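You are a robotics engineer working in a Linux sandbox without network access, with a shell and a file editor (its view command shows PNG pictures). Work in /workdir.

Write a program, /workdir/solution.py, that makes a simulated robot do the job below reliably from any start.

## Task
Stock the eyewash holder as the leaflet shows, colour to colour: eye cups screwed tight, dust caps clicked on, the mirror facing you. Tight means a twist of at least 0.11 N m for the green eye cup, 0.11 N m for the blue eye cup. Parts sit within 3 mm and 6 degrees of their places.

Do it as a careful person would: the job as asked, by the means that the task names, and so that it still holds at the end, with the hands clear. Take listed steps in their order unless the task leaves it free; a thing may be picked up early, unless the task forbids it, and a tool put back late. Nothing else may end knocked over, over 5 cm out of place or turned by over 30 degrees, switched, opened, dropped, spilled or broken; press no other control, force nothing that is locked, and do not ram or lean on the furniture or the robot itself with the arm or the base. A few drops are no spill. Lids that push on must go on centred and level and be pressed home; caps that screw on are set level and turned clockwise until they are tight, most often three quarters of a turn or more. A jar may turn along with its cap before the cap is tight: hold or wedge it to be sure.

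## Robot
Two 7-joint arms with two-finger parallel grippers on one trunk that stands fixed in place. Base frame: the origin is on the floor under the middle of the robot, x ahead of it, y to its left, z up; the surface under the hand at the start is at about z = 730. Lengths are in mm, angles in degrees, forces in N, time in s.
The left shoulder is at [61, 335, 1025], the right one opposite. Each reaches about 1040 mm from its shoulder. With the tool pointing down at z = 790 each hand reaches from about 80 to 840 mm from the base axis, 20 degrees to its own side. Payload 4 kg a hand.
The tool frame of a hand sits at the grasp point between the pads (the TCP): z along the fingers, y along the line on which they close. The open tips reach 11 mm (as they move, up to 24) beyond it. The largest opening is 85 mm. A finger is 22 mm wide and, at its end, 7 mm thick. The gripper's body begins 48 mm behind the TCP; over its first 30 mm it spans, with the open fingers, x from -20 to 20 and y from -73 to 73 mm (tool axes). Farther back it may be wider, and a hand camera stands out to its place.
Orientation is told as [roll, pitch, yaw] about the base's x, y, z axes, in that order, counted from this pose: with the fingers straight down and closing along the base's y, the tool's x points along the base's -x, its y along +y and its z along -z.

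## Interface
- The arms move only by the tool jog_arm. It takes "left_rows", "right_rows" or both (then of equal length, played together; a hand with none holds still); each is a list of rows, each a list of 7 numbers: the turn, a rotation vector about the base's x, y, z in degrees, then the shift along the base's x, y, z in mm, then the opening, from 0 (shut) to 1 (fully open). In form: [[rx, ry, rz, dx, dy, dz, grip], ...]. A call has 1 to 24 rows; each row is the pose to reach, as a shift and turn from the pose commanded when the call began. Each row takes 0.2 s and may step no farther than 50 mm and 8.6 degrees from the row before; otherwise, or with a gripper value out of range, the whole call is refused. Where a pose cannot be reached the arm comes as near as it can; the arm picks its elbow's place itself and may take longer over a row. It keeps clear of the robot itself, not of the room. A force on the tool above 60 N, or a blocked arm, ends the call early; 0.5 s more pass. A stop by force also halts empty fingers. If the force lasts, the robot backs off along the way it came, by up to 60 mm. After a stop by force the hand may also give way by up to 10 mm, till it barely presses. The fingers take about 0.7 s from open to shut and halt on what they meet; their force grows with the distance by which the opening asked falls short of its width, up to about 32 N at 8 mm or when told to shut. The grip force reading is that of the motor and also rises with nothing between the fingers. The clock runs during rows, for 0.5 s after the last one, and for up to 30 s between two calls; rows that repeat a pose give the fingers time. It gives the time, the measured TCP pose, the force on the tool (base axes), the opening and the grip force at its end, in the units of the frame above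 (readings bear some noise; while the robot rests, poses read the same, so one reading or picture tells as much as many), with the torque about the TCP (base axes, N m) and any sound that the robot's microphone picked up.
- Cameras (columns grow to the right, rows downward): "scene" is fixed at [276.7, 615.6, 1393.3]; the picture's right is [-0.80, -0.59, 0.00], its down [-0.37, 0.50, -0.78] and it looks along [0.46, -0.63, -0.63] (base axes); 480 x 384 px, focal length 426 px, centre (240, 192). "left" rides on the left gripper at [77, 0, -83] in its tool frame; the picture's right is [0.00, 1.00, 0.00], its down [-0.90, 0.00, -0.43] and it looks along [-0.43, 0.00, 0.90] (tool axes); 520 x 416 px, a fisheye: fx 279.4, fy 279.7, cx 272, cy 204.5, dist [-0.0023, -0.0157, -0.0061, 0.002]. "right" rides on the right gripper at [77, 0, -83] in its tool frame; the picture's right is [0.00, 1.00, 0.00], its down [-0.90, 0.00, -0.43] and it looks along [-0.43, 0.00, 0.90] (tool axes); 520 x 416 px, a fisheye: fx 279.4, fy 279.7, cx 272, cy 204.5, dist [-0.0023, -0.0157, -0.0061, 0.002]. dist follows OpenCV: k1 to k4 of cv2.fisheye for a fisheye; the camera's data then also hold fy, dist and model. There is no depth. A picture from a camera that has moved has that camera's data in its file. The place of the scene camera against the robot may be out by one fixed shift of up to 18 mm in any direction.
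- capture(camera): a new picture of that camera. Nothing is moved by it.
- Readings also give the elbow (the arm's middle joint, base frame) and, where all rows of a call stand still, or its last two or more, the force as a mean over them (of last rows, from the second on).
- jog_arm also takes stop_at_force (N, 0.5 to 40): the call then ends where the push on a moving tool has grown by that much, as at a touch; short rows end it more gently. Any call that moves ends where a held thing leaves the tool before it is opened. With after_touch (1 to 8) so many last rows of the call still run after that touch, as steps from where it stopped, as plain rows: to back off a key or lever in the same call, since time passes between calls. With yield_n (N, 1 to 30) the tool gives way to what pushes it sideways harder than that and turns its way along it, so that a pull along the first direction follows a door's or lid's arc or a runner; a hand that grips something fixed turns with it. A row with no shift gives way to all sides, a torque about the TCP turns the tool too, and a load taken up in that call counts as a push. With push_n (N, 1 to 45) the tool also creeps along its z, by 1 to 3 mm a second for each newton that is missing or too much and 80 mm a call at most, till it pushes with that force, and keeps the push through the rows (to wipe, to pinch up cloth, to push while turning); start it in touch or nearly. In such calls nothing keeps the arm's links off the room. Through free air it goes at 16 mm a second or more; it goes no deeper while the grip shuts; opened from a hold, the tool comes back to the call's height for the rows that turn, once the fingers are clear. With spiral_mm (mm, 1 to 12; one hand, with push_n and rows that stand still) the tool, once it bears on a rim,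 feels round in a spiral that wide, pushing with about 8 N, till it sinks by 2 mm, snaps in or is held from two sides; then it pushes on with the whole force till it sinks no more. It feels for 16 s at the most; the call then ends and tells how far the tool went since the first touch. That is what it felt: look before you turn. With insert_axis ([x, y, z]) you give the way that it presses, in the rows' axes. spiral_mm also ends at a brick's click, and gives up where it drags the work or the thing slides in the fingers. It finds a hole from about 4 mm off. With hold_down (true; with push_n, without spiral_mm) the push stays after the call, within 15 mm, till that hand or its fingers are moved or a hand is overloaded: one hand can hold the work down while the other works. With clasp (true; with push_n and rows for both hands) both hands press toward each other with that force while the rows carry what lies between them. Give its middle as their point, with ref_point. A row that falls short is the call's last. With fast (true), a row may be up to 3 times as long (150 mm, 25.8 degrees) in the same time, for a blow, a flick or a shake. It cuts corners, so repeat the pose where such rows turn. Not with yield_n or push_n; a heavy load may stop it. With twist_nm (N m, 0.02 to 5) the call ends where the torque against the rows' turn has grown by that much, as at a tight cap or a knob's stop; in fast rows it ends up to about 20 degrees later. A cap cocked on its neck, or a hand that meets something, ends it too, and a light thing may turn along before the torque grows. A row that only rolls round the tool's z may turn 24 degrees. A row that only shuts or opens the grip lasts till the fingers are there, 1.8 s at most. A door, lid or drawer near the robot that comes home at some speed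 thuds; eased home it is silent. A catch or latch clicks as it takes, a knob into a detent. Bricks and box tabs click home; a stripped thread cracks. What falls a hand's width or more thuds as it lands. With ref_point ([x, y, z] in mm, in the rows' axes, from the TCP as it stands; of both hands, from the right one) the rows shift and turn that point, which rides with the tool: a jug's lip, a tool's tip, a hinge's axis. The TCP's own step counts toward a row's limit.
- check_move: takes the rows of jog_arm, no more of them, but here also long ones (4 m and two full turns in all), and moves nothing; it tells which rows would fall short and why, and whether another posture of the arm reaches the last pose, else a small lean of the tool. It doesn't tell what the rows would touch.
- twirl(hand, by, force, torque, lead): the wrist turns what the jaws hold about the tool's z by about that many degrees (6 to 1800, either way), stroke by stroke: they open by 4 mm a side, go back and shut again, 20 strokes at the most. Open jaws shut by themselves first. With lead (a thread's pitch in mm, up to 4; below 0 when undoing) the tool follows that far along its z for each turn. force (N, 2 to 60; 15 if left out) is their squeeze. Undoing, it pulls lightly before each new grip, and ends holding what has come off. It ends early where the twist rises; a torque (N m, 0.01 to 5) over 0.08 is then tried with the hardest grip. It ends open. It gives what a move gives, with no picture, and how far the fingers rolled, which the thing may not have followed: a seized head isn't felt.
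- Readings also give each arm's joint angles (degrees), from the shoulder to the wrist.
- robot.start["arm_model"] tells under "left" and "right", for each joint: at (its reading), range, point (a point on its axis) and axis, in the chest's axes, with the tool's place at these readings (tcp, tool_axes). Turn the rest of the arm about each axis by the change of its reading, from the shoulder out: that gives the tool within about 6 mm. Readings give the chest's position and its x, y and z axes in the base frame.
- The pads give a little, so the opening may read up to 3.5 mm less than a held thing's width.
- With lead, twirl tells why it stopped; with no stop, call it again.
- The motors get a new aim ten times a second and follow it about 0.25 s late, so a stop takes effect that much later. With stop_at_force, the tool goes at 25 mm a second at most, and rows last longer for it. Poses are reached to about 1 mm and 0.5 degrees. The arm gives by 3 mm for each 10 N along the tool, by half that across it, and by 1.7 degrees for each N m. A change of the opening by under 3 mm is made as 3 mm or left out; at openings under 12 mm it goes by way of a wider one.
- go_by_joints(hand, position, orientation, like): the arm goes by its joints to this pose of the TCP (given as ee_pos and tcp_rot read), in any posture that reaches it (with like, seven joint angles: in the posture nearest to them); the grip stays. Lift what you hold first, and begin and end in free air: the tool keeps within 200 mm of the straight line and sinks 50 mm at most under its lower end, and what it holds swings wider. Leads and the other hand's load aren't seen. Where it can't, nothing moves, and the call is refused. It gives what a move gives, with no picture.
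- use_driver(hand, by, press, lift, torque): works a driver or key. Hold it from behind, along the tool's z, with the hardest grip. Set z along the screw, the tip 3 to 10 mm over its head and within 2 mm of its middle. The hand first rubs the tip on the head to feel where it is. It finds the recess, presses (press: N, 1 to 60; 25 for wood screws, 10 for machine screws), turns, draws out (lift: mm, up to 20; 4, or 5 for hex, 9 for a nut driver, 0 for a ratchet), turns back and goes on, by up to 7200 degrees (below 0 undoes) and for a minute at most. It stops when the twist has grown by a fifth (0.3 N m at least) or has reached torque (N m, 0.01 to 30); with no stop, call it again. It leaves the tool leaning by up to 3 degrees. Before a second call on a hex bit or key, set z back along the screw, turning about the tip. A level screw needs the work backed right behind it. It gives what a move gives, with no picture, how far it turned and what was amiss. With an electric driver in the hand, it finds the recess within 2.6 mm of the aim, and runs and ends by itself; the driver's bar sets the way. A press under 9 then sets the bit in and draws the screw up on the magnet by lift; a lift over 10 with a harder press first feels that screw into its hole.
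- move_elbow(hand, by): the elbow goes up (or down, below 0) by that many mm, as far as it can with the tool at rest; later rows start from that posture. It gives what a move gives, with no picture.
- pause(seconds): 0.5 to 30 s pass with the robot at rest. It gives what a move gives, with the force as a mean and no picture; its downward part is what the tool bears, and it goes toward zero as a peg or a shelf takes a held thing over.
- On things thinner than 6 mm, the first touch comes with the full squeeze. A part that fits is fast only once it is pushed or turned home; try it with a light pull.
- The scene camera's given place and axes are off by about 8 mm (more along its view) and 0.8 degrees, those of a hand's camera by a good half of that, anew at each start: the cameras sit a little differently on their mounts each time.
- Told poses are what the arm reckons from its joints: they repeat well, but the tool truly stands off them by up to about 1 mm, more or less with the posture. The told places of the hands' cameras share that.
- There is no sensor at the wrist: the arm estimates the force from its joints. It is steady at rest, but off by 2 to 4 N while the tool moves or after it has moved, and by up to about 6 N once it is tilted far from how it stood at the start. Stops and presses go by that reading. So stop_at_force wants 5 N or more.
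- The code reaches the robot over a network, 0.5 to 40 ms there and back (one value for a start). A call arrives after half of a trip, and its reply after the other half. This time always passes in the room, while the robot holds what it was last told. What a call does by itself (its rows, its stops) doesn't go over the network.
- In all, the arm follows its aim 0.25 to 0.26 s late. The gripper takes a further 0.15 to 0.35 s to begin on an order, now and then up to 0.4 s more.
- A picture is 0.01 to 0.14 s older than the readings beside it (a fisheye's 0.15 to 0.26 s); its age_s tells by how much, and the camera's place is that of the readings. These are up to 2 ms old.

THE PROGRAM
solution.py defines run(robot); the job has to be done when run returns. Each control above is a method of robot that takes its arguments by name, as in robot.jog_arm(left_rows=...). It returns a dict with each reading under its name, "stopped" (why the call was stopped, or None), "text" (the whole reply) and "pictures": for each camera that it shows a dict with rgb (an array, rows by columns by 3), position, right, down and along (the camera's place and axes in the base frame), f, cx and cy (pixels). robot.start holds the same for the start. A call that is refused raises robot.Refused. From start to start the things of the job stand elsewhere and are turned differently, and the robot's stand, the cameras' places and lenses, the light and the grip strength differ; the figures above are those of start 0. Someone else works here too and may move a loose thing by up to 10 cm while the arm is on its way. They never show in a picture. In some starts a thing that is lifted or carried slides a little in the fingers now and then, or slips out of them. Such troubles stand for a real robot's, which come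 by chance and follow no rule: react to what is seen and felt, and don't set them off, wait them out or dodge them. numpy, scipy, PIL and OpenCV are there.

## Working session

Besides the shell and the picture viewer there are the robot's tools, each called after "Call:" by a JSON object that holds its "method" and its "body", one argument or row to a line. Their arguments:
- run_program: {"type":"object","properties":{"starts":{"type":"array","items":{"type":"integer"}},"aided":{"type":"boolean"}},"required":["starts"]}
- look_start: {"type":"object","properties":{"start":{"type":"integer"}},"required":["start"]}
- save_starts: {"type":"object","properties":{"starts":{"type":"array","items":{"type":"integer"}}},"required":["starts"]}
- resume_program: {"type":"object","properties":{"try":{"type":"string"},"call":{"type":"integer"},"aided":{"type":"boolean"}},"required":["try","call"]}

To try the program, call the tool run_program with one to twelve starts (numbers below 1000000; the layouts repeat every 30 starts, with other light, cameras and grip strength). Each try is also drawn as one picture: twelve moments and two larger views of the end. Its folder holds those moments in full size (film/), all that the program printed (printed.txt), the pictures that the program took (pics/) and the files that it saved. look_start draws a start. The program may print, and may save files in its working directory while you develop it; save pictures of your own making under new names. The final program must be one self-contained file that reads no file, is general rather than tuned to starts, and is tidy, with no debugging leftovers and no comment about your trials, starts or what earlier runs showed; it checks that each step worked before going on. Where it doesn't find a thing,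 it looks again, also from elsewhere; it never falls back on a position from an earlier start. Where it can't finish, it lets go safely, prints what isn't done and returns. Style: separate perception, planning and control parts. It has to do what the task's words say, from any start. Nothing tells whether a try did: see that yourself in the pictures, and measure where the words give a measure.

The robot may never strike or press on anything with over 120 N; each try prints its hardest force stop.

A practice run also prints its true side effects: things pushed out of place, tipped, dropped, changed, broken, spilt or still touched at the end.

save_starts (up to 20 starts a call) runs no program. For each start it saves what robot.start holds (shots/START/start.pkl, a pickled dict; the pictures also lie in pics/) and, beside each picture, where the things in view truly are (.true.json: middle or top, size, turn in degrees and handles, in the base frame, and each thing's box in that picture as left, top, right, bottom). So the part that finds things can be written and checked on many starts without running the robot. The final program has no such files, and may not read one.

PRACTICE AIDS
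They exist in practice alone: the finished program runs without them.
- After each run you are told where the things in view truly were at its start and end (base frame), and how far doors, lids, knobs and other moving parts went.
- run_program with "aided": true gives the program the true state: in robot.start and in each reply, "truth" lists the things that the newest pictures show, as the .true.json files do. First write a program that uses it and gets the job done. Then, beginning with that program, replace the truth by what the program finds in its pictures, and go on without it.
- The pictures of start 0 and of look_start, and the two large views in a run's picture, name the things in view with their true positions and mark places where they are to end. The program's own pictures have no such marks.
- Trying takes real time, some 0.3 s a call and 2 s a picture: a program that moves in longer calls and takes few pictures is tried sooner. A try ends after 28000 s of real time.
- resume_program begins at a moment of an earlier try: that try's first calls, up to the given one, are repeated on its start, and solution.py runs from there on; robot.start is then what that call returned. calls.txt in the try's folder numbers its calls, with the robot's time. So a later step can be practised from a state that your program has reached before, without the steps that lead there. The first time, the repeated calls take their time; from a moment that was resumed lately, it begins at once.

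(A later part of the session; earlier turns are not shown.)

```bash
cd /workdir && cat src/d_planning.py
```

```text
# ======================================================================================
# Planning
# ======================================================================================

@dataclass(frozen=True)
class Handling:
    """How a kind of thing is held and put in.

    The fingers close on `width`, reach down to `tips` above its foot, and have its middle line `inset`
    behind their ends.  `bearings` are the hand's headings against the thing's length (None: any).
    `lift` frees it from where it stands, and `depth` is how far it goes into its seat.
    `slack` is how far it may slide down in the fingers without getting lost.
    `squeeze` is the opening that is asked for while holding it: a carton only bears a light grip.
    """
    width: float
    tips: float
    inset: float
    opening: int
    release: int
    pitches: tuple
    bearings: tuple = None
    lift: float = 20.0
    depth: float = 0.0
    slack: float = 25.0
    squeeze: float = 0.0

    def holds(self, width):
        """Whether fingers that stand so far apart have the thing between them."""
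        return max(self.width - 4.5, self.squeeze + 1.3) < width < self.width + 2.5

    def pose(self, foot, heading, pitch):
        """The pose in which the hand holds a thing whose foot is at a point."""
        lean = math.radians(abs(pitch))
        height = self.tips + self.inset * math.cos(lean) + FINGER_WIDTH / 2 * math.sin(lean)
        return Pose(foot + UP * height, heading, pitch).backed(fingertip(self.width) - self.inset)


ALONG = (0, 180)
HANDLING = {
    HOLDER: Handling(8, 81, 15, 34, 34, (0, 15, -15, 25, -25), ALONG, lift=8),
    # Behind the seated mirror a finger has hardly any room: it ends at the back plate and opens only a little.
    MIRROR: Handling(6, 84, 17, 26, 9, (0, 12, -12, 24, -24), ALONG, lift=32, depth=RAIL_RIM - HOLDER_FLOOR, slack=34),
    PACK: Handling(48, 36, 14, 64, 58, (35, 42, 28, 50, 20), (90,), depth=POCKET_RIM - HOLDER_FLOOR, squeeze=44.5),
    **{kind: Handling(52, 61, 19, 74, 66, (30, 40, 20, 50), depth=WELL_RIM - HOLDER_FLOOR, slack=36)
       for kind in BOTTLES.values()},
    **{kind: Handling(52, 8, 16, 84, 66, (0, 15, -15, 30, -30, 42, -42), (90, 270)) for kind in TOPPLED.values()},
    **{kind: Handling(35.6, 17, 0, 54, 48, (0,)) for kind in CUPS.values()},
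    **{kind: Handling(42, 3, 0, 56, 54, (0,), depth=7) for kind in CAPS.values()},
    **{kind: Handling(18, 45, 12, 30, 26, (25, 18, 32, 10, 40), (90, 75, 105, 60, 120, 45, 135),
                      depth=SOCKET_RIM - HOLDER_FLOOR) for kind in PODS.values()}}

NECK_TOP, CAP_OVER_CUP = 122.0, 32.5
THREAD_TURN, THREAD_PITCH, THREAD_LENGTH = 720.0, 3.0, 6.0
LOOKING_HEIGHT = TABLE + 160

# Where to aim in turn, along and across the hand's heading: the middle, then a ring around it.
# The arm sags forward a little as it comes down.
AIMS = [vec(-0.5, 0, 0) + offset for offset in (
    np.zeros(3), *(about_z(angle) @ vec(1.3, 0, 0) for angle in (180, 0, 300, 60, 240, 120)))]

# The mirror leans in its stand, so the stand's gap lies to one side or the other of where it is gripped.
STAND_AIMS = [vec(0, side * offset, 0) for side in (1, -1) for offset in (3.0, 2.3, 3.7, 1.5, 0.5)]

# Bearings and pitches at which the fingers point toward a toppled part's foot, so that it can be tipped upright.
RAISING_GRIPS = [(90, -35), (90, -45), (270, 55), (270, 45), (90, -28)]
SKEWS = (0, 15, -15, 24, -24, 31, -31)


@dataclass(frozen=True, eq=False)
class Slot:
    """Where a part belongs: its seat in the holder's frame, and the slot that it sits on, if any."""
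    name: str
    kind: Kind
    seat: Frame
    base: "Slot" = None


def leaflet():
    """The slots in the order in which the leaflet fills them."""
    def slot(kind, x, y, z=HOLDER_FLOOR, base=None, number=""):
        return Slot(f"{kind.name} {number}".strip(), kind, Frame.upright(x, y, z), base)
    cup_foot = HOLDER_FLOOR + NECK_TOP - THREAD_LENGTH
    bottles = [slot(BOTTLES[colour], *at) for colour, at in WELLS.items()]
    cups = [slot(CUPS[colour], *at, cup_foot, base) for (colour, at), base in zip(WELLS.items(), bottles)]
    caps = [slot(CAPS[colour], *at, cup_foot + CAP_OVER_CUP, base) for (colour, at), base in zip(WELLS.items(), cups)]
    pods = [slot(PODS[colour], *at, number=i + 1) for colour, row in SOCKETS.items() for i, at in enumerate(row)]
    packs = [slot(PACK, *at, number=i + 1) for i, at in enumerate(POCKETS)]
    return [*bottles, *cups, *caps, slot(MIRROR, *RAILS), *pods, *packs]


def home(hand):
    return Pose(vec(520, 330 * SIDE[hand], 1050), 0, 15)


def survey_poses(hand):
    """Poses from which a hand's camera sees its half of the table."""
    side = SIDE[hand]
    return [Pose(vec(580, 50 * side, 1040), 0, 20), Pose(vec(690, 270 * side, 1020), 0, 32), home(hand)]


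def further_poses(hand):
    side = SIDE[hand]
    return [Pose(vec(470, 200 * side, 1000), 0, 10), Pose(vec(740, 100 * side, 1000), 0, 40),
            Pose(vec(720, 430 * side, 1000), 0, 35), Pose(vec(600, 380 * side, 980), 0, 15)]


def within_range(hand, heading):
    """The same heading, counted so that the wrist can turn there."""
    middle = -30 * SIDE[hand]
    return middle + wrap(heading - middle)


def strain(hand, pose):
    """0 for an easy pose, up to 1 at a joint's limit, and infinite beyond."""
    joints = arm_joints(hand, pose)
    if joints is None or abs(pose.heading + 30 * SIDE[hand]) > 150:
        return math.inf
    wrist = min(joints[5] - 8, 170 - abs(joints[4]), 170 - abs(joints[6]))
    if joints[5] < 40 or abs(joints[4]) > 150:  # the arm gets there through the stretched wrist
        wrist = max(wrist, 7)
    margin = min(joints[3] - 8, 2 * (142 - joints[3]), 114 - joints[5], wrist)
    return math.inf if margin < 0 else max(0.0, 1 - margin / 20)


def drawn_in(hand, pose):
    """The pose, moved toward or away from the shoulder as far as it takes to be reached with ease."""
    outward = unit((pose.position - shoulder(hand)) * [1, 1, 0])
    options = [pose.shifted(outward * shift) for shift in (0, -15, 15, -30, 30, -50, 50, -80, 80, -120)]
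    return next((option for option in options if strain(hand, option) < 0.7), pose)


@dataclass(frozen=True, eq=False)
class Load:
    """A thing in the hand: its place in the tool frame, the hand's bearing to it, and where it was taken.

    For a pack, `rise` is how high it seemed to sit between the fingers as they closed.
    """
    kind: Kind
    grip: Frame
    bearing: float
    source: Pose
    rise: float = None

    @staticmethod
    def taken(part, pose, tool, bearing):
        """An upright part as it sits between the fingers once they have closed on it."""
        up = UP @ tool.axes
        axes = Pose(tool.origin, bearing, math.degrees(math.atan2(up[0], -up[2]))).axes.T
        return Load(part.kind, Frame(tool.into(part.frame.origin) * [1, 0, 1], axes), bearing, pose.at(tool.origin))

    def slid(self, drop):
        return replace(self, grip=self.grip @ Frame.upright(0, 0, -drop), source=self.source.raised(drop))

    def stood_up(self):
        return replace(self, kind=self.kind.standing, grip=self.grip @ self.kind.lying)

    def thing(self, tool):
        return Thing(self.kind, tool @ self.grip)

    def pose_for(self, foot, heading):
        """The pose of the hand that stands the thing upright with its foot at a point."""
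        up = self.grip.axes[:, 2]
        pose = Pose(foot, heading, math.degrees(math.atan2(up[0], -up[2])))
        return pose.shifted(-pose.axes @ self.grip.origin)

    def pose_in(self, hand, seat):
        return self.pose_for(seat.origin, within_range(hand, seat.yaw + self.bearing))


@lru_cache(maxsize=None)
def hand_points(opening):
    near, far = gripper(opening).skin(4.0)[0], gripper(opening).skin(10.0)[0]
    return np.vstack([near[near[:, 2] > -60], far[far[:, 2] <= -60]])


def clearance(pose, opening, things, load=None, limit=15.0):
    """The gap between the hand with its load and the things, up to a limit."""
    points = hand_points(int(round(opening)))
    if load:
        points = np.vstack([points, load.grip.out(load.kind.skin(5.0)[0])])
    points = pose.frame.out(points)
    limit = min(limit, points[:, 2].min() - TABLE + 6)
    for thing in things:
        low = points[points[:, 2] < thing.top + limit]
        if len(low):
            limit = thing.kind.distance(thing.frame.into(low), limit)
    return limit


def passable(hand, poses, opening, things, load, margin):
    """Whether the straight lines between some poses stay within reach and keep a margin."""
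    for start, end in zip(poses, poses[1:]):
        distance, angle = start.gap(end)
        shares = np.linspace(0, 1, 2 + int(distance / 14 + angle / 8))[1:]
        steps = [start.toward(end, share) for share in shares]
        if any(strain(hand, step) > 1 for step in steps[:-1]) or any(
                clearance(step, opening, things, load, margin) < margin for step in steps):
            return False
    return True


def route(hand, start, end, opening, things, load=None):
    """Poses that lead from start to end over the things, if possible with room for a load to slide down."""
    room = [min(8, clearance(pose, opening, things, load) - 2) for pose in (start, end)]
    allowances = [(load, 18), (load, 8)]
    if load and np.linalg.norm((end.position - start.position)[:2]) > 20:
        allowances.insert(0, (load.slid(15), 18))
    if passable(hand, [start, end], opening, things, allowances[0][0], 15):
        return [end]
    heights = np.arange(min(start.position[2], end.position[2]), 1060, 15)
    for (carried, margin), height in itertools.product(allowances, heights):
        up, down = (drawn_in(hand, pose.raised(max(0, height - pose.position[2]))) for pose in (start, end))
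        middle = drawn_in(hand, up.toward(down, 0.5))
        across = [up, down] if np.allclose(middle.position, up.toward(down, 0.5).position) else [up, middle, down]
        if (max(strain(hand, up), strain(hand, down)) <= 1
                and min(clearance(pose, opening, things, carried, margin) for pose in across) >= margin
                and passable(hand, across, opening, things, carried, margin)
                and passable(hand, [start, up], opening, things, load, room[0])
                and passable(hand, [down, end], opening, things, load, room[1])):
            poses = [start, *across, end]
            return [b for a, b in zip(poses, poses[1:]) if sum(a.gap(b)) > 0.5 or b is end]
    raise Trouble(f"the {hand} hand finds no clear way")


def route_or_detour(hand, start, end, opening, things, load):
    """A route; where the wrist cannot turn on the way, it turns near home with the fingers straight down."""
    with suppress(Trouble):
        return route(hand, start, end, opening, things, load)
    place = home(hand).position + vec(40, 0, -50)
    stops = [start, Pose(place, start.heading), Pose(place, end.heading), end]
    return [pose for a, b in zip(stops, stops[1:]) for pose in route(hand, a, b, opening, things, load)]


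def grasp_cost(hand, pose, opening, things, rise):
    """How tight and how strained it is to come down to a pose from `rise` above it."""
    effort = max(strain(hand, pose), strain(hand, pose.raised(rise)))
    if effort > 1:
        return math.inf
    gap = 12.0
    for height in (0, 20, 45):
        gap = clearance(pose.raised(height), opening, things, limit=gap)
    return math.inf if gap < 0.4 else 4 * effort + 24 / gap


@dataclass(frozen=True)
class Transfer:
    """The way to move a part: by which hand, at what pitch, and the bearings for taking and for putting."""
    hand: str
    pitch: float
    take: float
    put: float
    cost: float

    def grasp(self, part):
        heading = within_range(self.hand, part.frame.yaw + self.take)
        return HANDLING[part.kind].pose(part.frame.origin, heading, self.pitch)


def plan_transfer(hand, part, seat, things):
    """The easiest way for a hand to bring a part to a seat, or None."""
    handling = HANDLING[part.kind]

    def cost(frame, bearing, pitch, opening, rise):
        pose = handling.pose(frame.origin, within_range(hand, frame.yaw + bearing), pitch)
        return grasp_cost(hand, pose, opening, things, rise) + abs(pose.heading + 20 * SIDE[hand]) / 200

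    best = None
    for rank, pitch in enumerate(handling.pitches):
        bearings = handling.bearings or range(0, 360, 15)
        put = {b: cost(seat, b, pitch, handling.release, handling.depth + handling.slack) for b in bearings}
        take = {b: cost(part.frame, b, pitch, handling.opening, 16) for b in bearings}
        pairs = zip(bearings, bearings) if handling.bearings else [(min(take, key=take.get), min(put, key=put.get))]
        for a, b in pairs:
            total = take[a] + put[b] + 0.4 * rank
            if total < (best.cost if best else math.inf):
                best = Transfer(hand, pitch, a, b, total)
    return best


def choose_part(parts, slot, seat, things):
    """The part to take for a slot, and how.

    The hand on the part's side is preferred; a cup is for the hand on its bottle's side.
    """
    options = []
    for part in parts:
        others = [thing for thing in things if thing is not part]
        hands = sorted(SIDE, key=lambda name: -SIDE[name] * part.frame.origin[1])
        if slot.kind in CUPS.values():
            hands = [name for name in SIDE if SIDE[name] * slot.seat.origin[0] < 0]
        transfer = next(filter(None, (plan_transfer(hand, part, seat, others) for hand in hands)), None)
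        if transfer:
            options.append((transfer.cost + np.linalg.norm(part.frame.origin - seat.origin) / 40, part, transfer))
    if not options:
        raise Trouble("no hand can bring it to its place")
    return min(options, key=lambda option: option[0])[1:]


def steadying_poses(hand, bottle):
    """The poses by which a hand comes to hold a bottle from the front, under the hand that turns its cup.

    The first one swings the fingers outward, so that the wrist stays bent while they come up.
    """
    side = SIDE[hand]
    hold = Pose(bottle.frame.origin + UP * 72, -25 * side, 58, -180 * side)
    near = hold.backed(75)
    return Pose(near.position + vec(-30, 150 * side, 80), 35 * side, 35, -130 * side), near, hold


def viewing_pose(hand, holder):
    """A pose from which a hand's camera looks into the holder from the front."""
    return drawn_in(hand, Pose(holder.frame.out(vec(0, -70, 225)), 0, 35))


def bare_spots(kind, near, trays, things):
    """Places on the table with room for a kind, the nearest and roomiest first."""
    front = min(tray.frame.origin[0] for tray in trays) - TRAY.high[1] + 40
    spots = level_grid((front, 850), (-450, 451), 15.0, TABLE).reshape(-1, 3)
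    gaps = np.min([(np.abs(thing.frame.into(spots) - thing.kind.middle) - thing.kind.high + thing.kind.middle)
                   [:, :2].max(1) for thing in things], 0)
    costs = np.linalg.norm(spots - near, axis=1) / 8 - np.minimum(gaps, 75)
    return [spots[i] for i in np.argsort(costs) if gaps[i] > kind.high[0] + 10]


def free_spot(hand, load, start, trays, things):
    """A pose near the present one that stands the load on a bare part of the table."""
    def effort(pose):
        return strain(hand, pose) + strain(hand, pose.raised(50)) + abs(pose.heading - start.heading) / 200

    handling = HANDLING[load.kind]
    turns = (0,) if handling.bearings else range(0, 360, 15)
    for spot in bare_spots(load.kind, start.position, trays, things):
        pose = min((load.pose_for(spot, within_range(hand, start.heading + turn)) for turn in turns), key=effort)
        if grasp_cost(hand, pose, handling.opening, things, 50) < 7:
            return pose
    raise Trouble("there is no room to put it down")


def plan_raising(part, trays, things):
    """How to grip a toppled part, and where to lay it first if it cannot be tipped upright as it lies."""
    handling = HANDLING[part.kind]

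    def ways(grips, skews):
        """Fingers that close askew turn the part into line with them."""
        return [Transfer(hand, pitch, bearing + skew, bearing, abs(skew) / 8)
                for bearing, pitch in grips for skew in skews for hand in SIDE]

    def feasible(transfers, thing, limit):
        costs = {way: grasp_cost(way.hand, way.grasp(thing), handling.opening, [thing, *things], 60)
                 for way in transfers}
        return sorted((way for way in costs if costs[way] < limit), key=lambda way: way.cost + costs[way])

    direct = feasible(ways(RAISING_GRIPS, SKEWS[:3]), part, 9)
    if direct:
        return direct[0], None
    takes = feasible(ways(itertools.product(handling.bearings, handling.pitches), SKEWS), part, 25)[:6]
    spots = bare_spots(part.kind, vec(650, part.frame.origin[1] / 2, TABLE), trays, things)[:400:4]
    for spot, take, yaw in itertools.product(spots, takes, range(-30, 211, 15)):
        laid, put = Thing(part.kind, Frame.upright(*spot, yaw)), replace(take, take=take.put)
        if feasible([put], laid, 5) and feasible(ways(RAISING_GRIPS, [0]), laid, 5) and gap_between(laid, things) > 12:
            return take, put.grasp(laid)
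    raise Trouble("it has toppled, and no hand can stand it up")


def gap_between(part, things, limit=15.0):
    points = part.frame.out(part.kind.skin(8.0)[0])
    return min(thing.kind.distance(thing.frame.into(points), limit) for thing in things)


def footprint_gaps(places, obstacles):
    """For each place of the holder (x, y, yaw): its gap to some points on the table."""
    turn = np.radians(places[:, 2:])
    x, y = obstacles[:, 0] - places[:, :1], obstacles[:, 1] - places[:, 1:2]
    beyond = np.abs([x * np.cos(turn) + y * np.sin(turn), y * np.cos(turn) - x * np.sin(turn)])
    return (beyond - HOLDER.high[:2, None, None]).max(0).min(1)


def plan_holder_move(holder, trays, loose):
    """How to bring the holder between the trays, facing the robot: a hand and its poses.

    Gives None if it stands well already.
    """
    handling, here = HANDLING[HOLDER], vec(*holder.frame.origin[:2], holder.frame.yaw)
    obstacles = np.vstack([thing.frame.out(thing.kind.skin(14.0)[0]) for thing in (*trays, *loose)])
    obstacles = np.unique(np.round(obstacles[:, :2] / 5), axis=0) * 5
    front = min(tray.frame.origin[0] for tray in trays) - TRAY.high[1]
    wanted = vec(max(580, front + 40), np.mean([tray.frame.origin[1] for tray in trays]) / 2, -90)
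    goals = wanted + level_grid((-20, 41), (-100, 101), 10.0, 0.0).reshape(-1, 3)
    merits = np.minimum(footprint_gaps(goals, obstacles), 28) - np.linalg.norm(goals - wanted, axis=1) / 5
    goal = goals[merits.argmax()]
    if np.linalg.norm((here - goal)[:2]) < 25 and abs(wrap(here[2] + 90)) < 6:
        return None

    def gap(path):
        places = np.vstack([np.linspace(a, b, 2 + int(np.abs(b - a).max() / 8)) for a, b in zip(path, path[1:])])
        gaps = footprint_gaps(places, obstacles)
        return 30.0 if gaps.min() > 30 else gaps.min() + 0.1 * np.minimum(gaps, 30).mean() - 3

    def carry(path):
        """The least strained way of holding the plate all along a path."""
        for pitch, hand, bearing in itertools.product(handling.pitches, SIDE, handling.bearings):
            turned = within_range(hand, here[2] + bearing) - here[2]
            way = [handling.pose(Frame.upright(x, y, TABLE, yaw).out(vec(0, np.mean(PLATE), 0)), yaw + turned, pitch)
                   for x, y, yaw in path]
            if all(strain(hand, pose.raised(40)) <= 1 for pose in way):
                effort = max(strain(hand, a.toward(b, share).raised(rise)) for a, b in zip(way, way[1:])
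                             for share in np.linspace(0, 1, 7) for rise in (0, 40))
                yield 8 * effort + abs(pitch) / 8, hand, way

    short_way, paths = wrap(-90 - here[2]), []
    pivots = level_grid((goal[0] - 20, here[0] + 41), (goal[1] - 80, goal[1] + 81), 20.0, 0.0).reshape(-1, 3)
    for turn in (short_way, short_way - math.copysign(360, short_way)):
        end = vec(*goal[:2], here[2] + turn)
        paths += [[here, end]] + [[here, vec(x, y, here[2]), vec(x, y, end[2]), end]
                                  for x, y, _ in (here, goal, *pivots)]
    gaps = [gap(path) for path in paths]
    costs = [np.linalg.norm(np.diff(path, axis=0), axis=1).sum() / 60 - room for path, room in zip(paths, gaps)]
    best = (math.inf, None, None)
    for i in np.argsort(costs):
        if gaps[i] > 2 and costs[i] < best[0] - 3:
            for effort, hand, way in sorted(carry(paths[i]), key=lambda option: option[0]):
                if costs[i] + effort < best[0] and passable(hand, way, handling.opening, loose, None, 8):
                    best = (costs[i] + effort, hand, way)
    if best[1] is None:
        raise Trouble("there is no room to turn the holder")
    return best[1:]
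```

```bash
cd /workdir && cat src/c_perception.py
```

```text
# ======================================================================================
# Perception
# ======================================================================================

HUES = {"green": 210, "blue": 137, "pink": 21, "yellow": 282}
SATURATIONS = {
    "green": (0.28, 0.42, 9), "blue": (0.3, 0.42, 9), "pink": (0.2, 0.34, 9), "yellow": (0.35, 0.55, 9),
    "pale green": (0.15, 0.25, 0.42), "pale blue": (0.18, 0.24, 0.38), "pale pink": (0.04, 0.12, 9),
    "pale yellow": (0.08, 0.2, 9)}
WHITE_OVER_TABLE = vec(1.13, 1, 0.91)


@dataclass
class Camera:
    """What is learnt about a hand's camera: how far it is off its told place, and how it shows grey."""
    mount: np.ndarray = field(default_factory=lambda: np.zeros(6))
    grey: np.ndarray = None


class View:
    """A picture of a hand's camera."""

    def __init__(self, picture, tool, opening, camera):
        self.lens, self.camera, self.tones = picture, camera, {}
        self.rgb = cv2.GaussianBlur(np.asarray(picture["rgb"], np.float32), (0, 0), 0.6)
        u, _, v = np.linalg.svd(np.column_stack([picture["right"], picture["down"], picture["along"]]))
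        self.told = Frame(vec(*picture["position"]), u @ v)
        self.tool = tool
        self.hand = Thing(gripper(int(round(np.clip(opening, 0, 85)))), tool)
        self.set_mount(camera.mount)

    def set_mount(self, mount):
        self.frame = self.told @ Frame(mount[:3], turned_by(mount[3:]))
        self.eye = self.frame.origin

    def project(self, points):
        local, lens = self.frame.into(points), self.lens
        off_axis = np.hypot(local[..., 0], local[..., 1]) + 1e-9
        angle = np.minimum(np.arctan2(off_axis, local[..., 2]), 1.4)
        scale = angle * np.polyval([*lens["dist"][::-1], 1], angle * angle) / off_axis
        return np.stack([lens["f"] * scale * local[..., 0] + lens["cx"],
                         lens["fy"] * scale * local[..., 1] + lens["cy"]], -1)

    def covers(self, pixels):
        """Which pixels lie in the picture and within the lens's bright circle."""
        rows, columns = self.rgb.shape[:2]
        inside = np.all((pixels > 4) & (pixels < [columns - 5, rows - 5]), -1)
        return inside & (np.linalg.norm(pixels - [self.lens["cx"], self.lens["cy"]], axis=-1) < 268)

    def sees(self, points, things=()):
        """Which points are in the picture, with neither the hand nor one of the things before them."""
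        sight = points - self.eye
        distance = np.linalg.norm(sight, axis=1)
        rays = sight / distance[:, None]
        seen = self.covers(self.project(points))
        for thing in (self.hand, *things):
            seen[seen] = thing.depth(self.eye, rays[seen]) > distance[seen] - 1.0
        return seen

    @cached_property
    def slopes(self):
        return [cv2.Sobel(cv2.GaussianBlur(self.rgb, (0, 0), 0.8), -1, *way, scale=0.25) for way in ((1, 0), (0, 1))]

    @cached_property
    def shades(self):
        """Hue, saturation and brightness (1 for the table) of each pixel."""
        balanced = cv2.GaussianBlur(self.rgb, (0, 0), 0.7) / self.camera.grey.astype(np.float32) + 0.08
        red, blue = np.log(balanced[..., 0] / balanced[..., 1]), np.log(balanced[..., 2] / balanced[..., 1])
        return np.degrees(np.arctan2(blue, red)), np.hypot(red, blue), balanced.mean(2) / 1.08

    def tone(self, colour):
        """How well each pixel has a colour, from 0 to 1."""
        if colour not in self.tones:
            hue, saturation, brightness = self.shades
            if colour == "bright":
                tone = ramp(saturation, 0.2, 0.08) * np.log(brightness + 0.3)
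            elif colour == "white":
                tone = ramp(saturation, 0.13, 0.07) * ramp(brightness, 0.5, 0.75)
            else:
                faint, clear, most = SATURATIONS[colour]
                tone = (ramp(np.abs(wrap(hue - HUES[colour.split()[-1]])), 38, 20)
                        * ramp(saturation, faint, clear) * ramp(saturation, most + 0.12, most))
                if colour.startswith("pale"):
                    tone *= ramp(brightness, 0.6, 0.85)
            self.tones[colour] = tone.astype(np.float32)
        return self.tones[colour]


def grey_from_table(views):
    """How a camera shows a grey as bright as the table, whose colour is the commonest one on it."""
    spots = level_grid((440, 900), (-500, 500), 25.0, TABLE).reshape(-1, 3)
    colours = np.vstack([sample(view.rgb, view.project(spots[view.sees(spots)])) for view in views])
    chroma = np.log(colours + 3)
    chroma -= chroma.mean(1, keepdims=True)
    alike = np.linalg.norm(chroma[::4, None] - chroma, axis=2) < 0.04
    return np.median(colours[alike[alike.sum(1).argmax()]], 0) * WHITE_OVER_TABLE


def level_grid(x_range, y_range, step, height):
    x, y = np.meshgrid(np.arange(*x_range, step), np.arange(*y_range, step), indexing="ij")
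    return np.stack([x, y, np.full_like(x, height)], -1)


def sample(image, pixels):
    """Values of an image between its pixels."""
    flat = np.asarray(pixels, np.float32).reshape(-1, 2)
    padded = np.resize(flat, (-(-len(flat) // 1024), 1024, 2))
    values = cv2.remap(image, padded, None, cv2.INTER_LINEAR)
    return values.reshape(-1, *image.shape[2:])[:len(flat)].reshape(*np.shape(pixels)[:-1], *image.shape[2:])


def outline(view, thing, others=()):
    """Points where the thing should show an edge and the edges' directions, both in the thing's frame,
    and the share of its edges that nothing else hides."""
    kind, eye = thing.kind, thing.frame.into(view.eye)
    pixel = np.linalg.norm(eye - kind.middle) / view.lens["f"]
    starts, ends = (np.vstack(e) for e in zip(*(s.edges(eye) for s in kind.solids if s.traced)))
    spans = np.linalg.norm(np.cross(ends - starts, unit(starts - eye)), axis=1)
    if kind is MIRROR:  # only its narrow ends tell where it is lengthwise
        spans *= np.where(np.linalg.norm(ends - starts, axis=1) < 8, 10, 1)
    marks = np.arange(0.5, spans.sum(), max(1.6 * pixel, spans.sum() / 900))
    edge = np.searchsorted(np.cumsum(spans), marks)
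    points = ends[edge] + (starts - ends)[edge] * ((np.cumsum(spans)[edge] - marks) / spans[edge])[:, None]
    along = unit(ends - starts)[edge]
    across = unit(np.cross(along, points - eye)) * 0.35
    distance = np.linalg.norm(points - eye, axis=1)
    (depth_a, solid_a, normal_a), (depth_b, solid_b, normal_b) = (
        kind.cast(eye, unit(points + side * across - eye)) for side in (-1, 1))
    depth_a, depth_b = np.minimum(depth_a, 1e4), np.minimum(depth_b, 1e4)
    colours = np.array([str(s.colour) for s in kind.solids])
    unhidden = np.maximum(depth_a, depth_b) > distance - 1.0
    shows = (colours[solid_a] != colours[solid_b]) | (np.maximum(depth_a, depth_b) > distance + 5)
    if kind.creased:
        shows |= np.abs(normal_a[:, 2] - normal_b[:, 2]) > 0.6
    keep = unhidden & shows & (np.minimum(depth_a, depth_b) < 1e4)
    if kind.stand:
        keep &= thing.frame.out(points)[:, 2] > TABLE + TRAY_FLOOR + kind.stand
    whole = max(1, keep.sum())
    for side in (-1, 1):
        keep[keep] = view.sees(thing.frame.out(points[keep] + side * across[keep] * 6 * pixel), others)
    return points[keep], along[keep], keep.sum() / whole


def edge_normals(view, points, along):
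    pixels = view.project(points)
    tangent = unit(view.project(points + 0.1 * along) - pixels)
    return pixels, np.stack([tangent[..., 1], -tangent[..., 0]], -1)


def edge_contrast(view, frame, points, along, shifts):
    """For each shift of an outline: how much contrast the picture has across it."""
    normals = edge_normals(view, frame.out(points), along @ frame.axes.T)[1]
    pixels = view.project(frame.out(points) + shifts[:, None])
    across = sum(sample(slope, pixels) * normals[:, [k]] for k, slope in enumerate(view.slopes))
    return np.sqrt(np.minimum(np.linalg.norm(across, axis=-1), 25)).mean(-1)


def find_edges(view, pixels, normals, reach):
    """Look for an edge to either side of each pixel: its offset along the normal and its contrast."""
    step = 0.25
    offsets = np.arange(-reach - 1, reach + 1.01, step)
    aside = np.stack([normals[:, 1], -normals[:, 0]], -1)[:, None]
    line = pixels[:, None] + offsets[None, :, None] * normals[:, None]
    profile = sum(sample(view.rgb, line + k * aside) for k in (-0.7, 0, 0.7)) / 3
    slope = np.linalg.norm(profile[:, 6:] - profile[:, :-6], axis=2)
    before, at, after = slope[:, :-2], slope[:, 1:-1], slope[:, 2:]
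    offsets = offsets[4:-4]
    peaks = np.where((at >= before) & (at > after), np.sqrt(at) * np.exp(-0.7 * (offsets / reach) ** 2), 0)
    each, best = np.arange(len(pixels)), peaks.argmax(1)
    before, at, after = before[each, best], at[each, best], after[each, best]
    fine = np.clip((before - after) / (2 * (before - 2 * at + after) - 1e-9), -1, 1)
    return offsets[best] + step * fine, np.where(peaks[each, best] > 0, at, 0)


class Matches:
    """The edges of a picture that belong to a thing's outline."""

    def __init__(self, view, frame, points, along, reach):
        self.view, self.points = view, points
        pixels, self.normals = edge_normals(view, frame.out(points), along @ frame.axes.T)
        self.offset, self.contrast = find_edges(view, pixels, self.normals, reach)
        self.pixels = pixels + self.normals * self.offset[:, None]
        self.weight = np.clip((self.contrast - 4) / 14, 0, 1) ** 0.5

    @property
    def score(self):
        return float(np.mean(self.weight * np.exp(-self.offset ** 2)))

    def errors(self, frame):
        return ((self.view.project(frame.out(self.points)) - self.pixels) * self.normals).sum(1) * self.weight


def displaced(frame, x, y, turn=0.0):
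    """A frame that is shifted and turned on the table, by amounts of the order of 1."""
    return Frame(frame.origin + 10 * vec(x, y, 0), about_z(15 * turn) @ frame.axes)


def solve(errors, start, softness):
    """Robust least squares for some amounts that are expected to be of the order of 1."""
    def all_errors(amounts):
        misfit = errors(amounts) / softness
        return np.r_[np.sign(misfit) * np.sqrt(np.log1p(misfit ** 2)) * softness, 0.5 * amounts]
    return least_squares(all_errors, start, max_nfev=8).x


def fit(view, thing, others=()):
    """Move a thing until its outline lies on the picture's edges."""
    frame, amounts = thing.frame, np.zeros(3 if thing.kind.period else 2)
    points, along, in_sight = outline(view, thing, others)
    if len(points) < 12:
        return Thing(thing.kind, frame, 0.0, 0.0)
    for reach in (3.0, 2.0, 1.5):
        matches = Matches(view, frame, points, along, reach)
        amounts = solve(lambda trial: matches.errors(displaced(thing.frame, *trial)), amounts, reach / 4)
        frame = displaced(thing.frame, *amounts)
    return Thing(thing.kind, frame, Matches(view, frame, points, along, 1.5).score, in_sight)


def calibrate(views):
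    """Find how far a camera is off its told place from where it sees the open gripper, and score the fit.

    In the mean of several pictures the gripper stays sharp while the background fades.
    """
    picture = dict(views[0].lens, rgb=np.mean([view.lens["rgb"] for view in views], 0))
    view = View(picture, views[0].tool, FULL_OPENING, Camera())
    ends = np.vstack([GRIPPER_EDGES, GRIPPER_EDGES * [1, -1, 1]])
    points = np.linspace(ends[:, 0], ends[:, 1], 10).reshape(-1, 3)
    along = np.tile(unit(ends[:, 1] - ends[:, 0]), (10, 1))
    shifts = np.mgrid[-13:13.1:0.8, -13:13.1:0.8, -24:24.1:1.5].reshape(3, -1).T
    contrast = edge_contrast(view, view.tool, points[::3], along[::3], -shifts @ view.told.axes.T)
    guesses = np.pad(shifts[np.argsort(-contrast)[:4]], ((0, 0), (0, 3)))
    return max((fit_mount(view, guess, points, along) for guess in guesses), key=lambda result: result[1])


def fit_mount(view, mount, points, along):
    """Move the camera on its mount until points of the gripper lie on the picture's edges."""
    scale = vec(4, 4, 4, 0.4, 0.4, 0.4)

    def matches_within(reach):
        view.set_mount(mount)
        shown = view.covers(view.project(view.tool.out(points)))
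        return Matches(view, view.tool, points[shown], along[shown], reach)

    def errors(amounts):
        view.set_mount(amounts * scale)
        return matches.errors(view.tool)

    for reach, softness in ((3.0, 3.0), (3.0, 1.0), (2.0, 0.5), (1.5, 0.4), (1.5, 0.4)):
        matches = matches_within(reach)
        mount = solve(errors, mount / scale, softness) * scale
    return mount, matches_within(1.5).score


def surface(view, thing, others=()):
    """Points of the thing that the camera should see, by their colours, in the thing's frame."""
    points, normals, owner = thing.kind.skin(max(3.0, round(thing.kind.radius / 14)))
    squareness = (unit(thing.frame.into(view.eye) - points) * normals).sum(1)
    shown = squareness > 0.35
    shown[shown] = view.sees(thing.frame.out(points[shown]), (thing, *others))
    colours = np.array([solid.colour for solid in thing.kind.solids])[owner]
    groups = {colour: points[shown & (colours == colour)] for colour in set(colours[shown])}
    return {colour: group[::1 + len(group) // 60] for colour, group in groups.items() if len(group) >= 6}


def colour_agreement(view, groups, frame, shifts):
    """For each shift of a thing's surface: how well the picture has the expected colours."""
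    shares = [sample(view.tone(colour), view.project(frame.out(points) + shifts[:, None])).mean(-1)
              for colour, points in groups.items()]
    return (np.min(shares, 0) + np.mean(shares, 0)) / 2 if shares else np.zeros(len(shifts))


@lru_cache(maxsize=None)
def key_patterns(kind, step):
    """The turns to try for a kind, and for each one pattern a key patch: plus inside, minus around it."""
    gap = kind.key[0][2] / 25
    rim = gap + max(7.0, 2.5 * gap)
    half = max(math.hypot(length / 2, width / 2 + abs(y)) for _, _, length, width, y in kind.key) + rim + step
    x, y = np.mgrid[-math.ceil(half / step):math.ceil(half / step) + 1,
                    -math.ceil(half / step):math.ceil(half / step) + 1] * step

    def pattern(yaw, length, width, offset):
        u, v = np.tensordot(about_z(yaw)[:2, :2].T, [x, y], 1)
        beyond = np.hypot(u, v) - length / 2
        if kind.period:
            beyond = np.maximum(np.abs(u) - length / 2, np.abs(v - offset) - width / 2)
        inside, to_gap, to_rim = (ramp(beyond, edge + step / 2, edge - step / 2) for edge in (0, gap, rim))
        return (inside / inside.sum() - (to_rim - to_gap) / (to_rim - to_gap).sum()).astype(np.float32)

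    yaws = np.arange(-180, kind.period - 180, 7.5) if kind.period else [-90]
    return yaws, [[pattern(yaw, *patch[2:]) for patch in kind.key] for yaw in yaws]


def sightings(view, kind, area, floor, count, others):
    """The places in an area where the key patches of a kind stand out the most."""
    step = max(2.5, kind.radius / 36)
    yaws, patterns = key_patterns(kind, step)
    border = len(patterns[0][0]) // 2
    wider = [(low - border * step, high + border * step) for low, high in area]
    grids = [level_grid(*wider, step, floor + height) for _, height, *_ in kind.key]
    pixels = [view.project(grid) for grid in grids]
    maps = [sample(view.tone(colour), at) * view.covers(at) for (colour, *_), at in zip(kind.key, pixels)]
    responses = [sum(cv2.matchTemplate(m, p, cv2.TM_CCORR) for m, p in zip(maps, turned)) / len(maps)
                 for turned in patterns]
    best, turn = np.max(responses, 0), np.argmax(responses, 0)
    places = grids[0][border:-border, border:-border]
    apart = 2 * round(kind.key[0][2] / step / 3) + 1
    peaks = np.argwhere((best >= cv2.dilate(best, np.ones((apart, apart)))) & (best > 0.04))
    peaks = peaks[np.argsort(-best[tuple(peaks.T)])][:12 * count]
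    peaks = peaks[view.sees(places[tuple(peaks.T)], others)][:count]
    return [Thing(kind, Frame.upright(*places[i, j, :2], floor, yaws[turn[i, j]])) for i, j in peaks]


def nudge(view, thing, others, span):
    """Try a thing at many places within a span, and keep what suits colours and edges best."""
    groups, (points, along, _) = surface(view, thing, others), outline(view, thing, others)
    if len(points) < 12:
        return thing
    points, along = points[::1 + len(points) // 120], along[::1 + len(points) // 120]
    shifts = level_grid((-6, 7), (-6, 7), 1.0, 0.0).reshape(-1, 3) @ thing.frame.axes.T * span / 6
    options = []
    for turn in (-3, 0, 3) if thing.kind.period else (0,):
        frame = thing.frame @ Frame.upright(0, 0, 0, turn)
        agreement = colour_agreement(view, groups, frame, shifts)
        merit = edge_contrast(view, frame, points, along, shifts) * (0.3 + agreement)
        options.append((merit.max(), frame.shifted(shifts[merit.argmax()])))
    return Thing(thing.kind, max(options, key=lambda option: option[0])[1])


def measure(view, thing, others=(), span=9.0):
    """Find exactly where a thing stands that is known roughly, and score how well it shows there."""
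    if span:
        thing = nudge(view, thing, others, span)
    return rated(view, fit(view, thing, others), others)


def rated(view, thing, others=()):
    """Take the colours into a fitted thing's score.  It counts against it if some are out of sight."""
    groups = surface(view, thing, others)
    agreement = colour_agreement(view, groups, thing.frame, np.zeros((1, 3)))[0]
    if len(groups) < len({solid.colour for solid in thing.kind.solids}):
        agreement *= 0.7
    return replace(thing, score=float(thing.score * agreement))


def between_its_ends(view, mirror):
    """Slide the mirror lengthwise to where both ends of its top show best; its long edges would fit anywhere."""
    points, along, _ = outline(view, mirror)
    ends = np.abs(along[:, 1]) > 0.9
    if len(set(np.sign(points[ends, 0]))) < 2:
        return mirror
    shifts = np.arange(-20, 20.1, 0.25)[:, None] * mirror.frame.axes[:, 0]
    contrast = edge_contrast(view, mirror.frame, points[ends], along[ends], shifts)
    return fit(view, Thing(MIRROR, mirror.frame.shifted(shifts[contrast.argmax()])))


def tab_turn(view, pod):
    """How far a pod is turned against its frame: its tab looks sharpest when smeared along its length."""
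    colours = view.rgb / view.camera.grey.astype(np.float32)
    colours -= colours.mean(2, keepdims=True)
    patch = level_grid((-5, 5.1), (-4.5, 4.6), 0.25, pod.kind.height)

    def sharpness(turn):
        profile = sample(colours, view.project(pod.frame.out(patch @ about_z(turn).T))).mean(0)
        return np.sum(np.diff(profile, axis=0) ** 2)

    return max(range(-90, 90), key=sharpness)


def rise_in_hand(view, pack):
    """How far the top of a held pack seems to lie above its frame's, by its length between the dark fingers."""
    half, step, length = pack.kind.high[0], 0.25, 0.0
    strip = level_grid((0, half + 8), (-3, 3.1), step, pack.kind.height)
    for side in (-1, 1):
        fall = -np.diff(sample(view.shades[2], view.project(pack.frame.out(strip * [side, 1, 1]))).mean(1))
        places = step * (np.arange(len(fall)) + 0.5)
        edge = np.abs(places - places[fall.argmax()]) < 1.1
        length += np.average(places[edge], weights=np.maximum(fall[edge], 1e-6) ** 2)
    return (view.eye[2] - pack.top) * (1 - 2 * half / length)


def detect(view, kind, area, floor_at, others=(), count=4):
    """Things of a kind that seem to stand in an area, the likeliest first."""
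    found = []
    for thing in sightings(view, kind, area, floor_at(None), count, others):
        rise = floor_at(thing.frame.origin) - thing.frame.origin[2]
        sight = thing.frame.origin + UP * kind.key[0][1] - view.eye
        found.append(measure(view, Thing(kind, thing.frame.shifted(sight * rise / sight[2])), others))
    return sorted(found, key=lambda thing: -thing.merit)


def cross_check(views, thing, others):
    """Score a thing by all the views that should show it."""
    seen = [measure(view, thing, others, span=0) for view in views if np.linalg.norm(thing.middle - view.eye) < 520]
    weights = np.array([float(ramp(s.in_sight, 0.3, 0.8)) for s in seen])
    scores = np.array([s.score * (s.apart(thing) < 6) for s in seen])
    return Thing(thing.kind, thing.frame, math.sqrt(thing.merit * (weights @ scores) / (weights.sum() + 0.5)))


def has_its_band(views, thing, others):
    """Bottles differ only in their bands: whether no other bottle suits the pictures better."""
    if thing.kind not in BOTTLES.values():
        return True
    return thing.kind is max(BOTTLES.values(), key=lambda k: cross_check(views, replace(thing, kind=k), others).score)


def overlap(a, b):
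    """Whether two things would stand in each other."""
    return b.kind.distance(b.frame.into(a.frame.out(a.kind.skin(12.0)[0])), 0.0) < -3 or (
        a.kind is b.kind and a.apart(b) < a.kind.key[0][2] * 0.7)


def search(views, kind, area, floor_at, others, count):
    """Up to `count` things of a kind in an area, by the evidence of several views."""
    candidates = []
    for view in views:
        nearby = [(max(low, middle - 400), min(high, middle + 400)) for (low, high), middle in zip(area, view.eye)]
        if all(high - low > 30 for low, high in nearby):
            candidates += detect(view, kind, nearby, floor_at, others, count + 2)
    distinct = []
    for thing in sorted(candidates, key=lambda thing: -thing.merit * thing.in_sight):
        if thing.merit > 0.12 and not any(overlap(thing, other) for other in (*others, *distinct)):
            distinct.append(thing)
    checked = [cross_check(views, thing, others) for thing in distinct[:count + 3]]
    return sorted(checked, key=lambda thing: -thing.score)[:count]


WORKING_AREA = ((400, 960), (-560, 560))
SEEN, FAINT = 0.25, 0.12


class Scene:
    """What is known to be on the table."""

    def __init__(self):
        self.holder, self.trays, self.loose, self.stocked = None, [], [], {}

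    def things(self, *left_out):
        everything = [self.holder, *self.stocked.values(), *self.loose, *self.trays]
        return [thing for thing in everything if thing is not None and thing not in left_out]

    def tray_under(self, point):
        return next((tray for tray in self.trays if np.all(np.abs(tray.frame.into(point)[:2]) < TRAY.high[:2])), None)

    def floor_at(self, point):
        return TABLE + TRAY_FLOOR * (point is None or self.tray_under(point) is not None)

    def put_holder(self, frame):
        """Note a new place of the holder; what is in it goes along."""
        if self.holder is None:
            self.holder = Thing(HOLDER, frame)
        change = frame @ self.holder.frame.inverse()
        for thing in (self.holder, *self.stocked.values()):
            moved = change @ thing.frame
            thing.frame = Frame.upright(*moved.origin, moved.yaw)

    def find_holder(self, views, area=WORKING_AREA):
        found = [thing for view in views for thing in detect(view, HOLDER, area, lambda _: TABLE, count=2)]
        best = max(found, key=lambda thing: thing.merit, default=None)
        if best is None or best.merit < SEEN:
            return False
        self.put_holder(best.frame)
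        return True

    def find_trays(self, views):
        found = search(views, TRAY, ((400, 790), WORKING_AREA[1]), lambda _: TABLE, [self.holder], 2)
        self.trays = [tray for tray in found if tray.score > SEEN]
        return len(self.trays) == 2

    def find_parts(self, views, wanted):
        """Look for so many loose parts of each kind, on the trays first; tell whether all were found."""
        self.loose = [part for part in self.loose
                      if cross_check(views, replace(part, score=0.5), self.things(part, *self.trays)).score > SEEN]
        front = min(tray.frame.origin[0] for tray in self.trays) - TRAY.high[1] - 40
        table = ((front, WORKING_AREA[0][1]), WORKING_AREA[1])
        for kind in sorted(wanted, key=lambda kind: -kind.height):
            missing = wanted[kind] - sum(part.kind.standing is kind for part in self.loose)
            others, found = self.things(*self.trays), []
            if missing > 0 and kind not in BOTTLES.values():
                for tray in self.trays:
                    area = [(middle - 135, middle + 135) for middle in tray.frame.origin[:2]]
                    found += [part for part in search(views, kind, area, self.floor_at, others, missing)
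                              if part.score > 0.18 and self.tray_under(part.frame.origin)]
            if len(found) < missing:
                found += [part for part in search(views, kind, table, self.floor_at, others + found, missing + 1)
                          if part.score > SEEN and has_its_band(views, part, others)]
            if len(found) < missing and kind in TOPPLED:
                found += [part for part in search(views, TOPPLED[kind], table, self.floor_at, others, missing + 1)
                          if part.score > SEEN]
            self.loose += [self._squared(part) for part in sorted(found, key=lambda part: -part.score)[:missing]]
        return not wanted - Counter(part.kind.standing for part in self.loose)

    def _squared(self, part):
        """The part with its front toward the robot; round parts are taken to be turned like their tray."""
        tray = self.tray_under(part.frame.origin)
        yaw = tray.frame.yaw if tray and not part.kind.period else part.frame.yaw
        yaw = wrap(yaw + 90, part.kind.period or 180) - 90
        return Thing(part.kind, Frame.upright(*part.frame.origin, yaw), part.score)

    def follow(self, view, thing, hiding=()):
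        """Measure a thing anew, and look around for it if it has gone; tell whether it was seen."""
        others = [*self.things(thing, *self.trays), *hiding]
        seen = measure(view, thing, others)
        stayed = seen.apart(thing) < 4 and min(seen.score, seen.in_sight) > FAINT
        if not stayed and seen.merit < SEEN + 0.1 and thing not in self.stocked.values():
            area = [(middle - 130, middle + 130) for middle in thing.frame.origin[:2]]
            floor_at = self.floor_at if thing is not self.holder else lambda _: TABLE
            around = [found for found in detect(view, thing.kind, area, floor_at, others, 6)
                      if found.merit > max(SEEN + 0.1, 1.5 * seen.merit)
                      and not any(overlap(found, other) for other in others if other not in self.stocked.values())]
            if around:
                seen = around[0] if thing is self.holder else self._squared(around[0])
        if not stayed and seen.merit < SEEN:
            return False
        if thing is self.holder:
            self.put_holder(seen.frame)
        else:
            thing.frame = seen.frame
        return True

    def follow_closely(self, view, part):
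        """Measure a part between the open fingers; tell whether it was seen.  In their shade, edges are enough."""
        others = self.things(part, *self.trays)
        seen = fit(view, nudge(view, part, others, 3), others)
        if max(rated(view, seen, others).score, seen.score / 3) < FAINT:
            return False
        part.frame = seen.frame
        return True

    def misses(self, view, thing):
        """Whether a view should show a thing well, and does not."""
        seen = measure(view, thing, self.things(thing, *self.trays), span=3)
        return seen.in_sight > 0.4 and seen.score < FAINT / 2

    def follow_around(self, view, part):
        """Measure a loose part anew, with whatever is near it and well in sight."""
        for thing in (self.holder, *self.loose):
            near = thing is not part and thing.apart(part) < 80 + thing.kind.radius
            if near and outline(view, thing, self.things(thing, *self.trays))[2] > 0.7:
                self.follow(view, thing)
        seen = self.follow(view, part)
        if seen and part.kind is MIRROR:
            part.frame = between_its_ends(view, part).frame
        return seen
```

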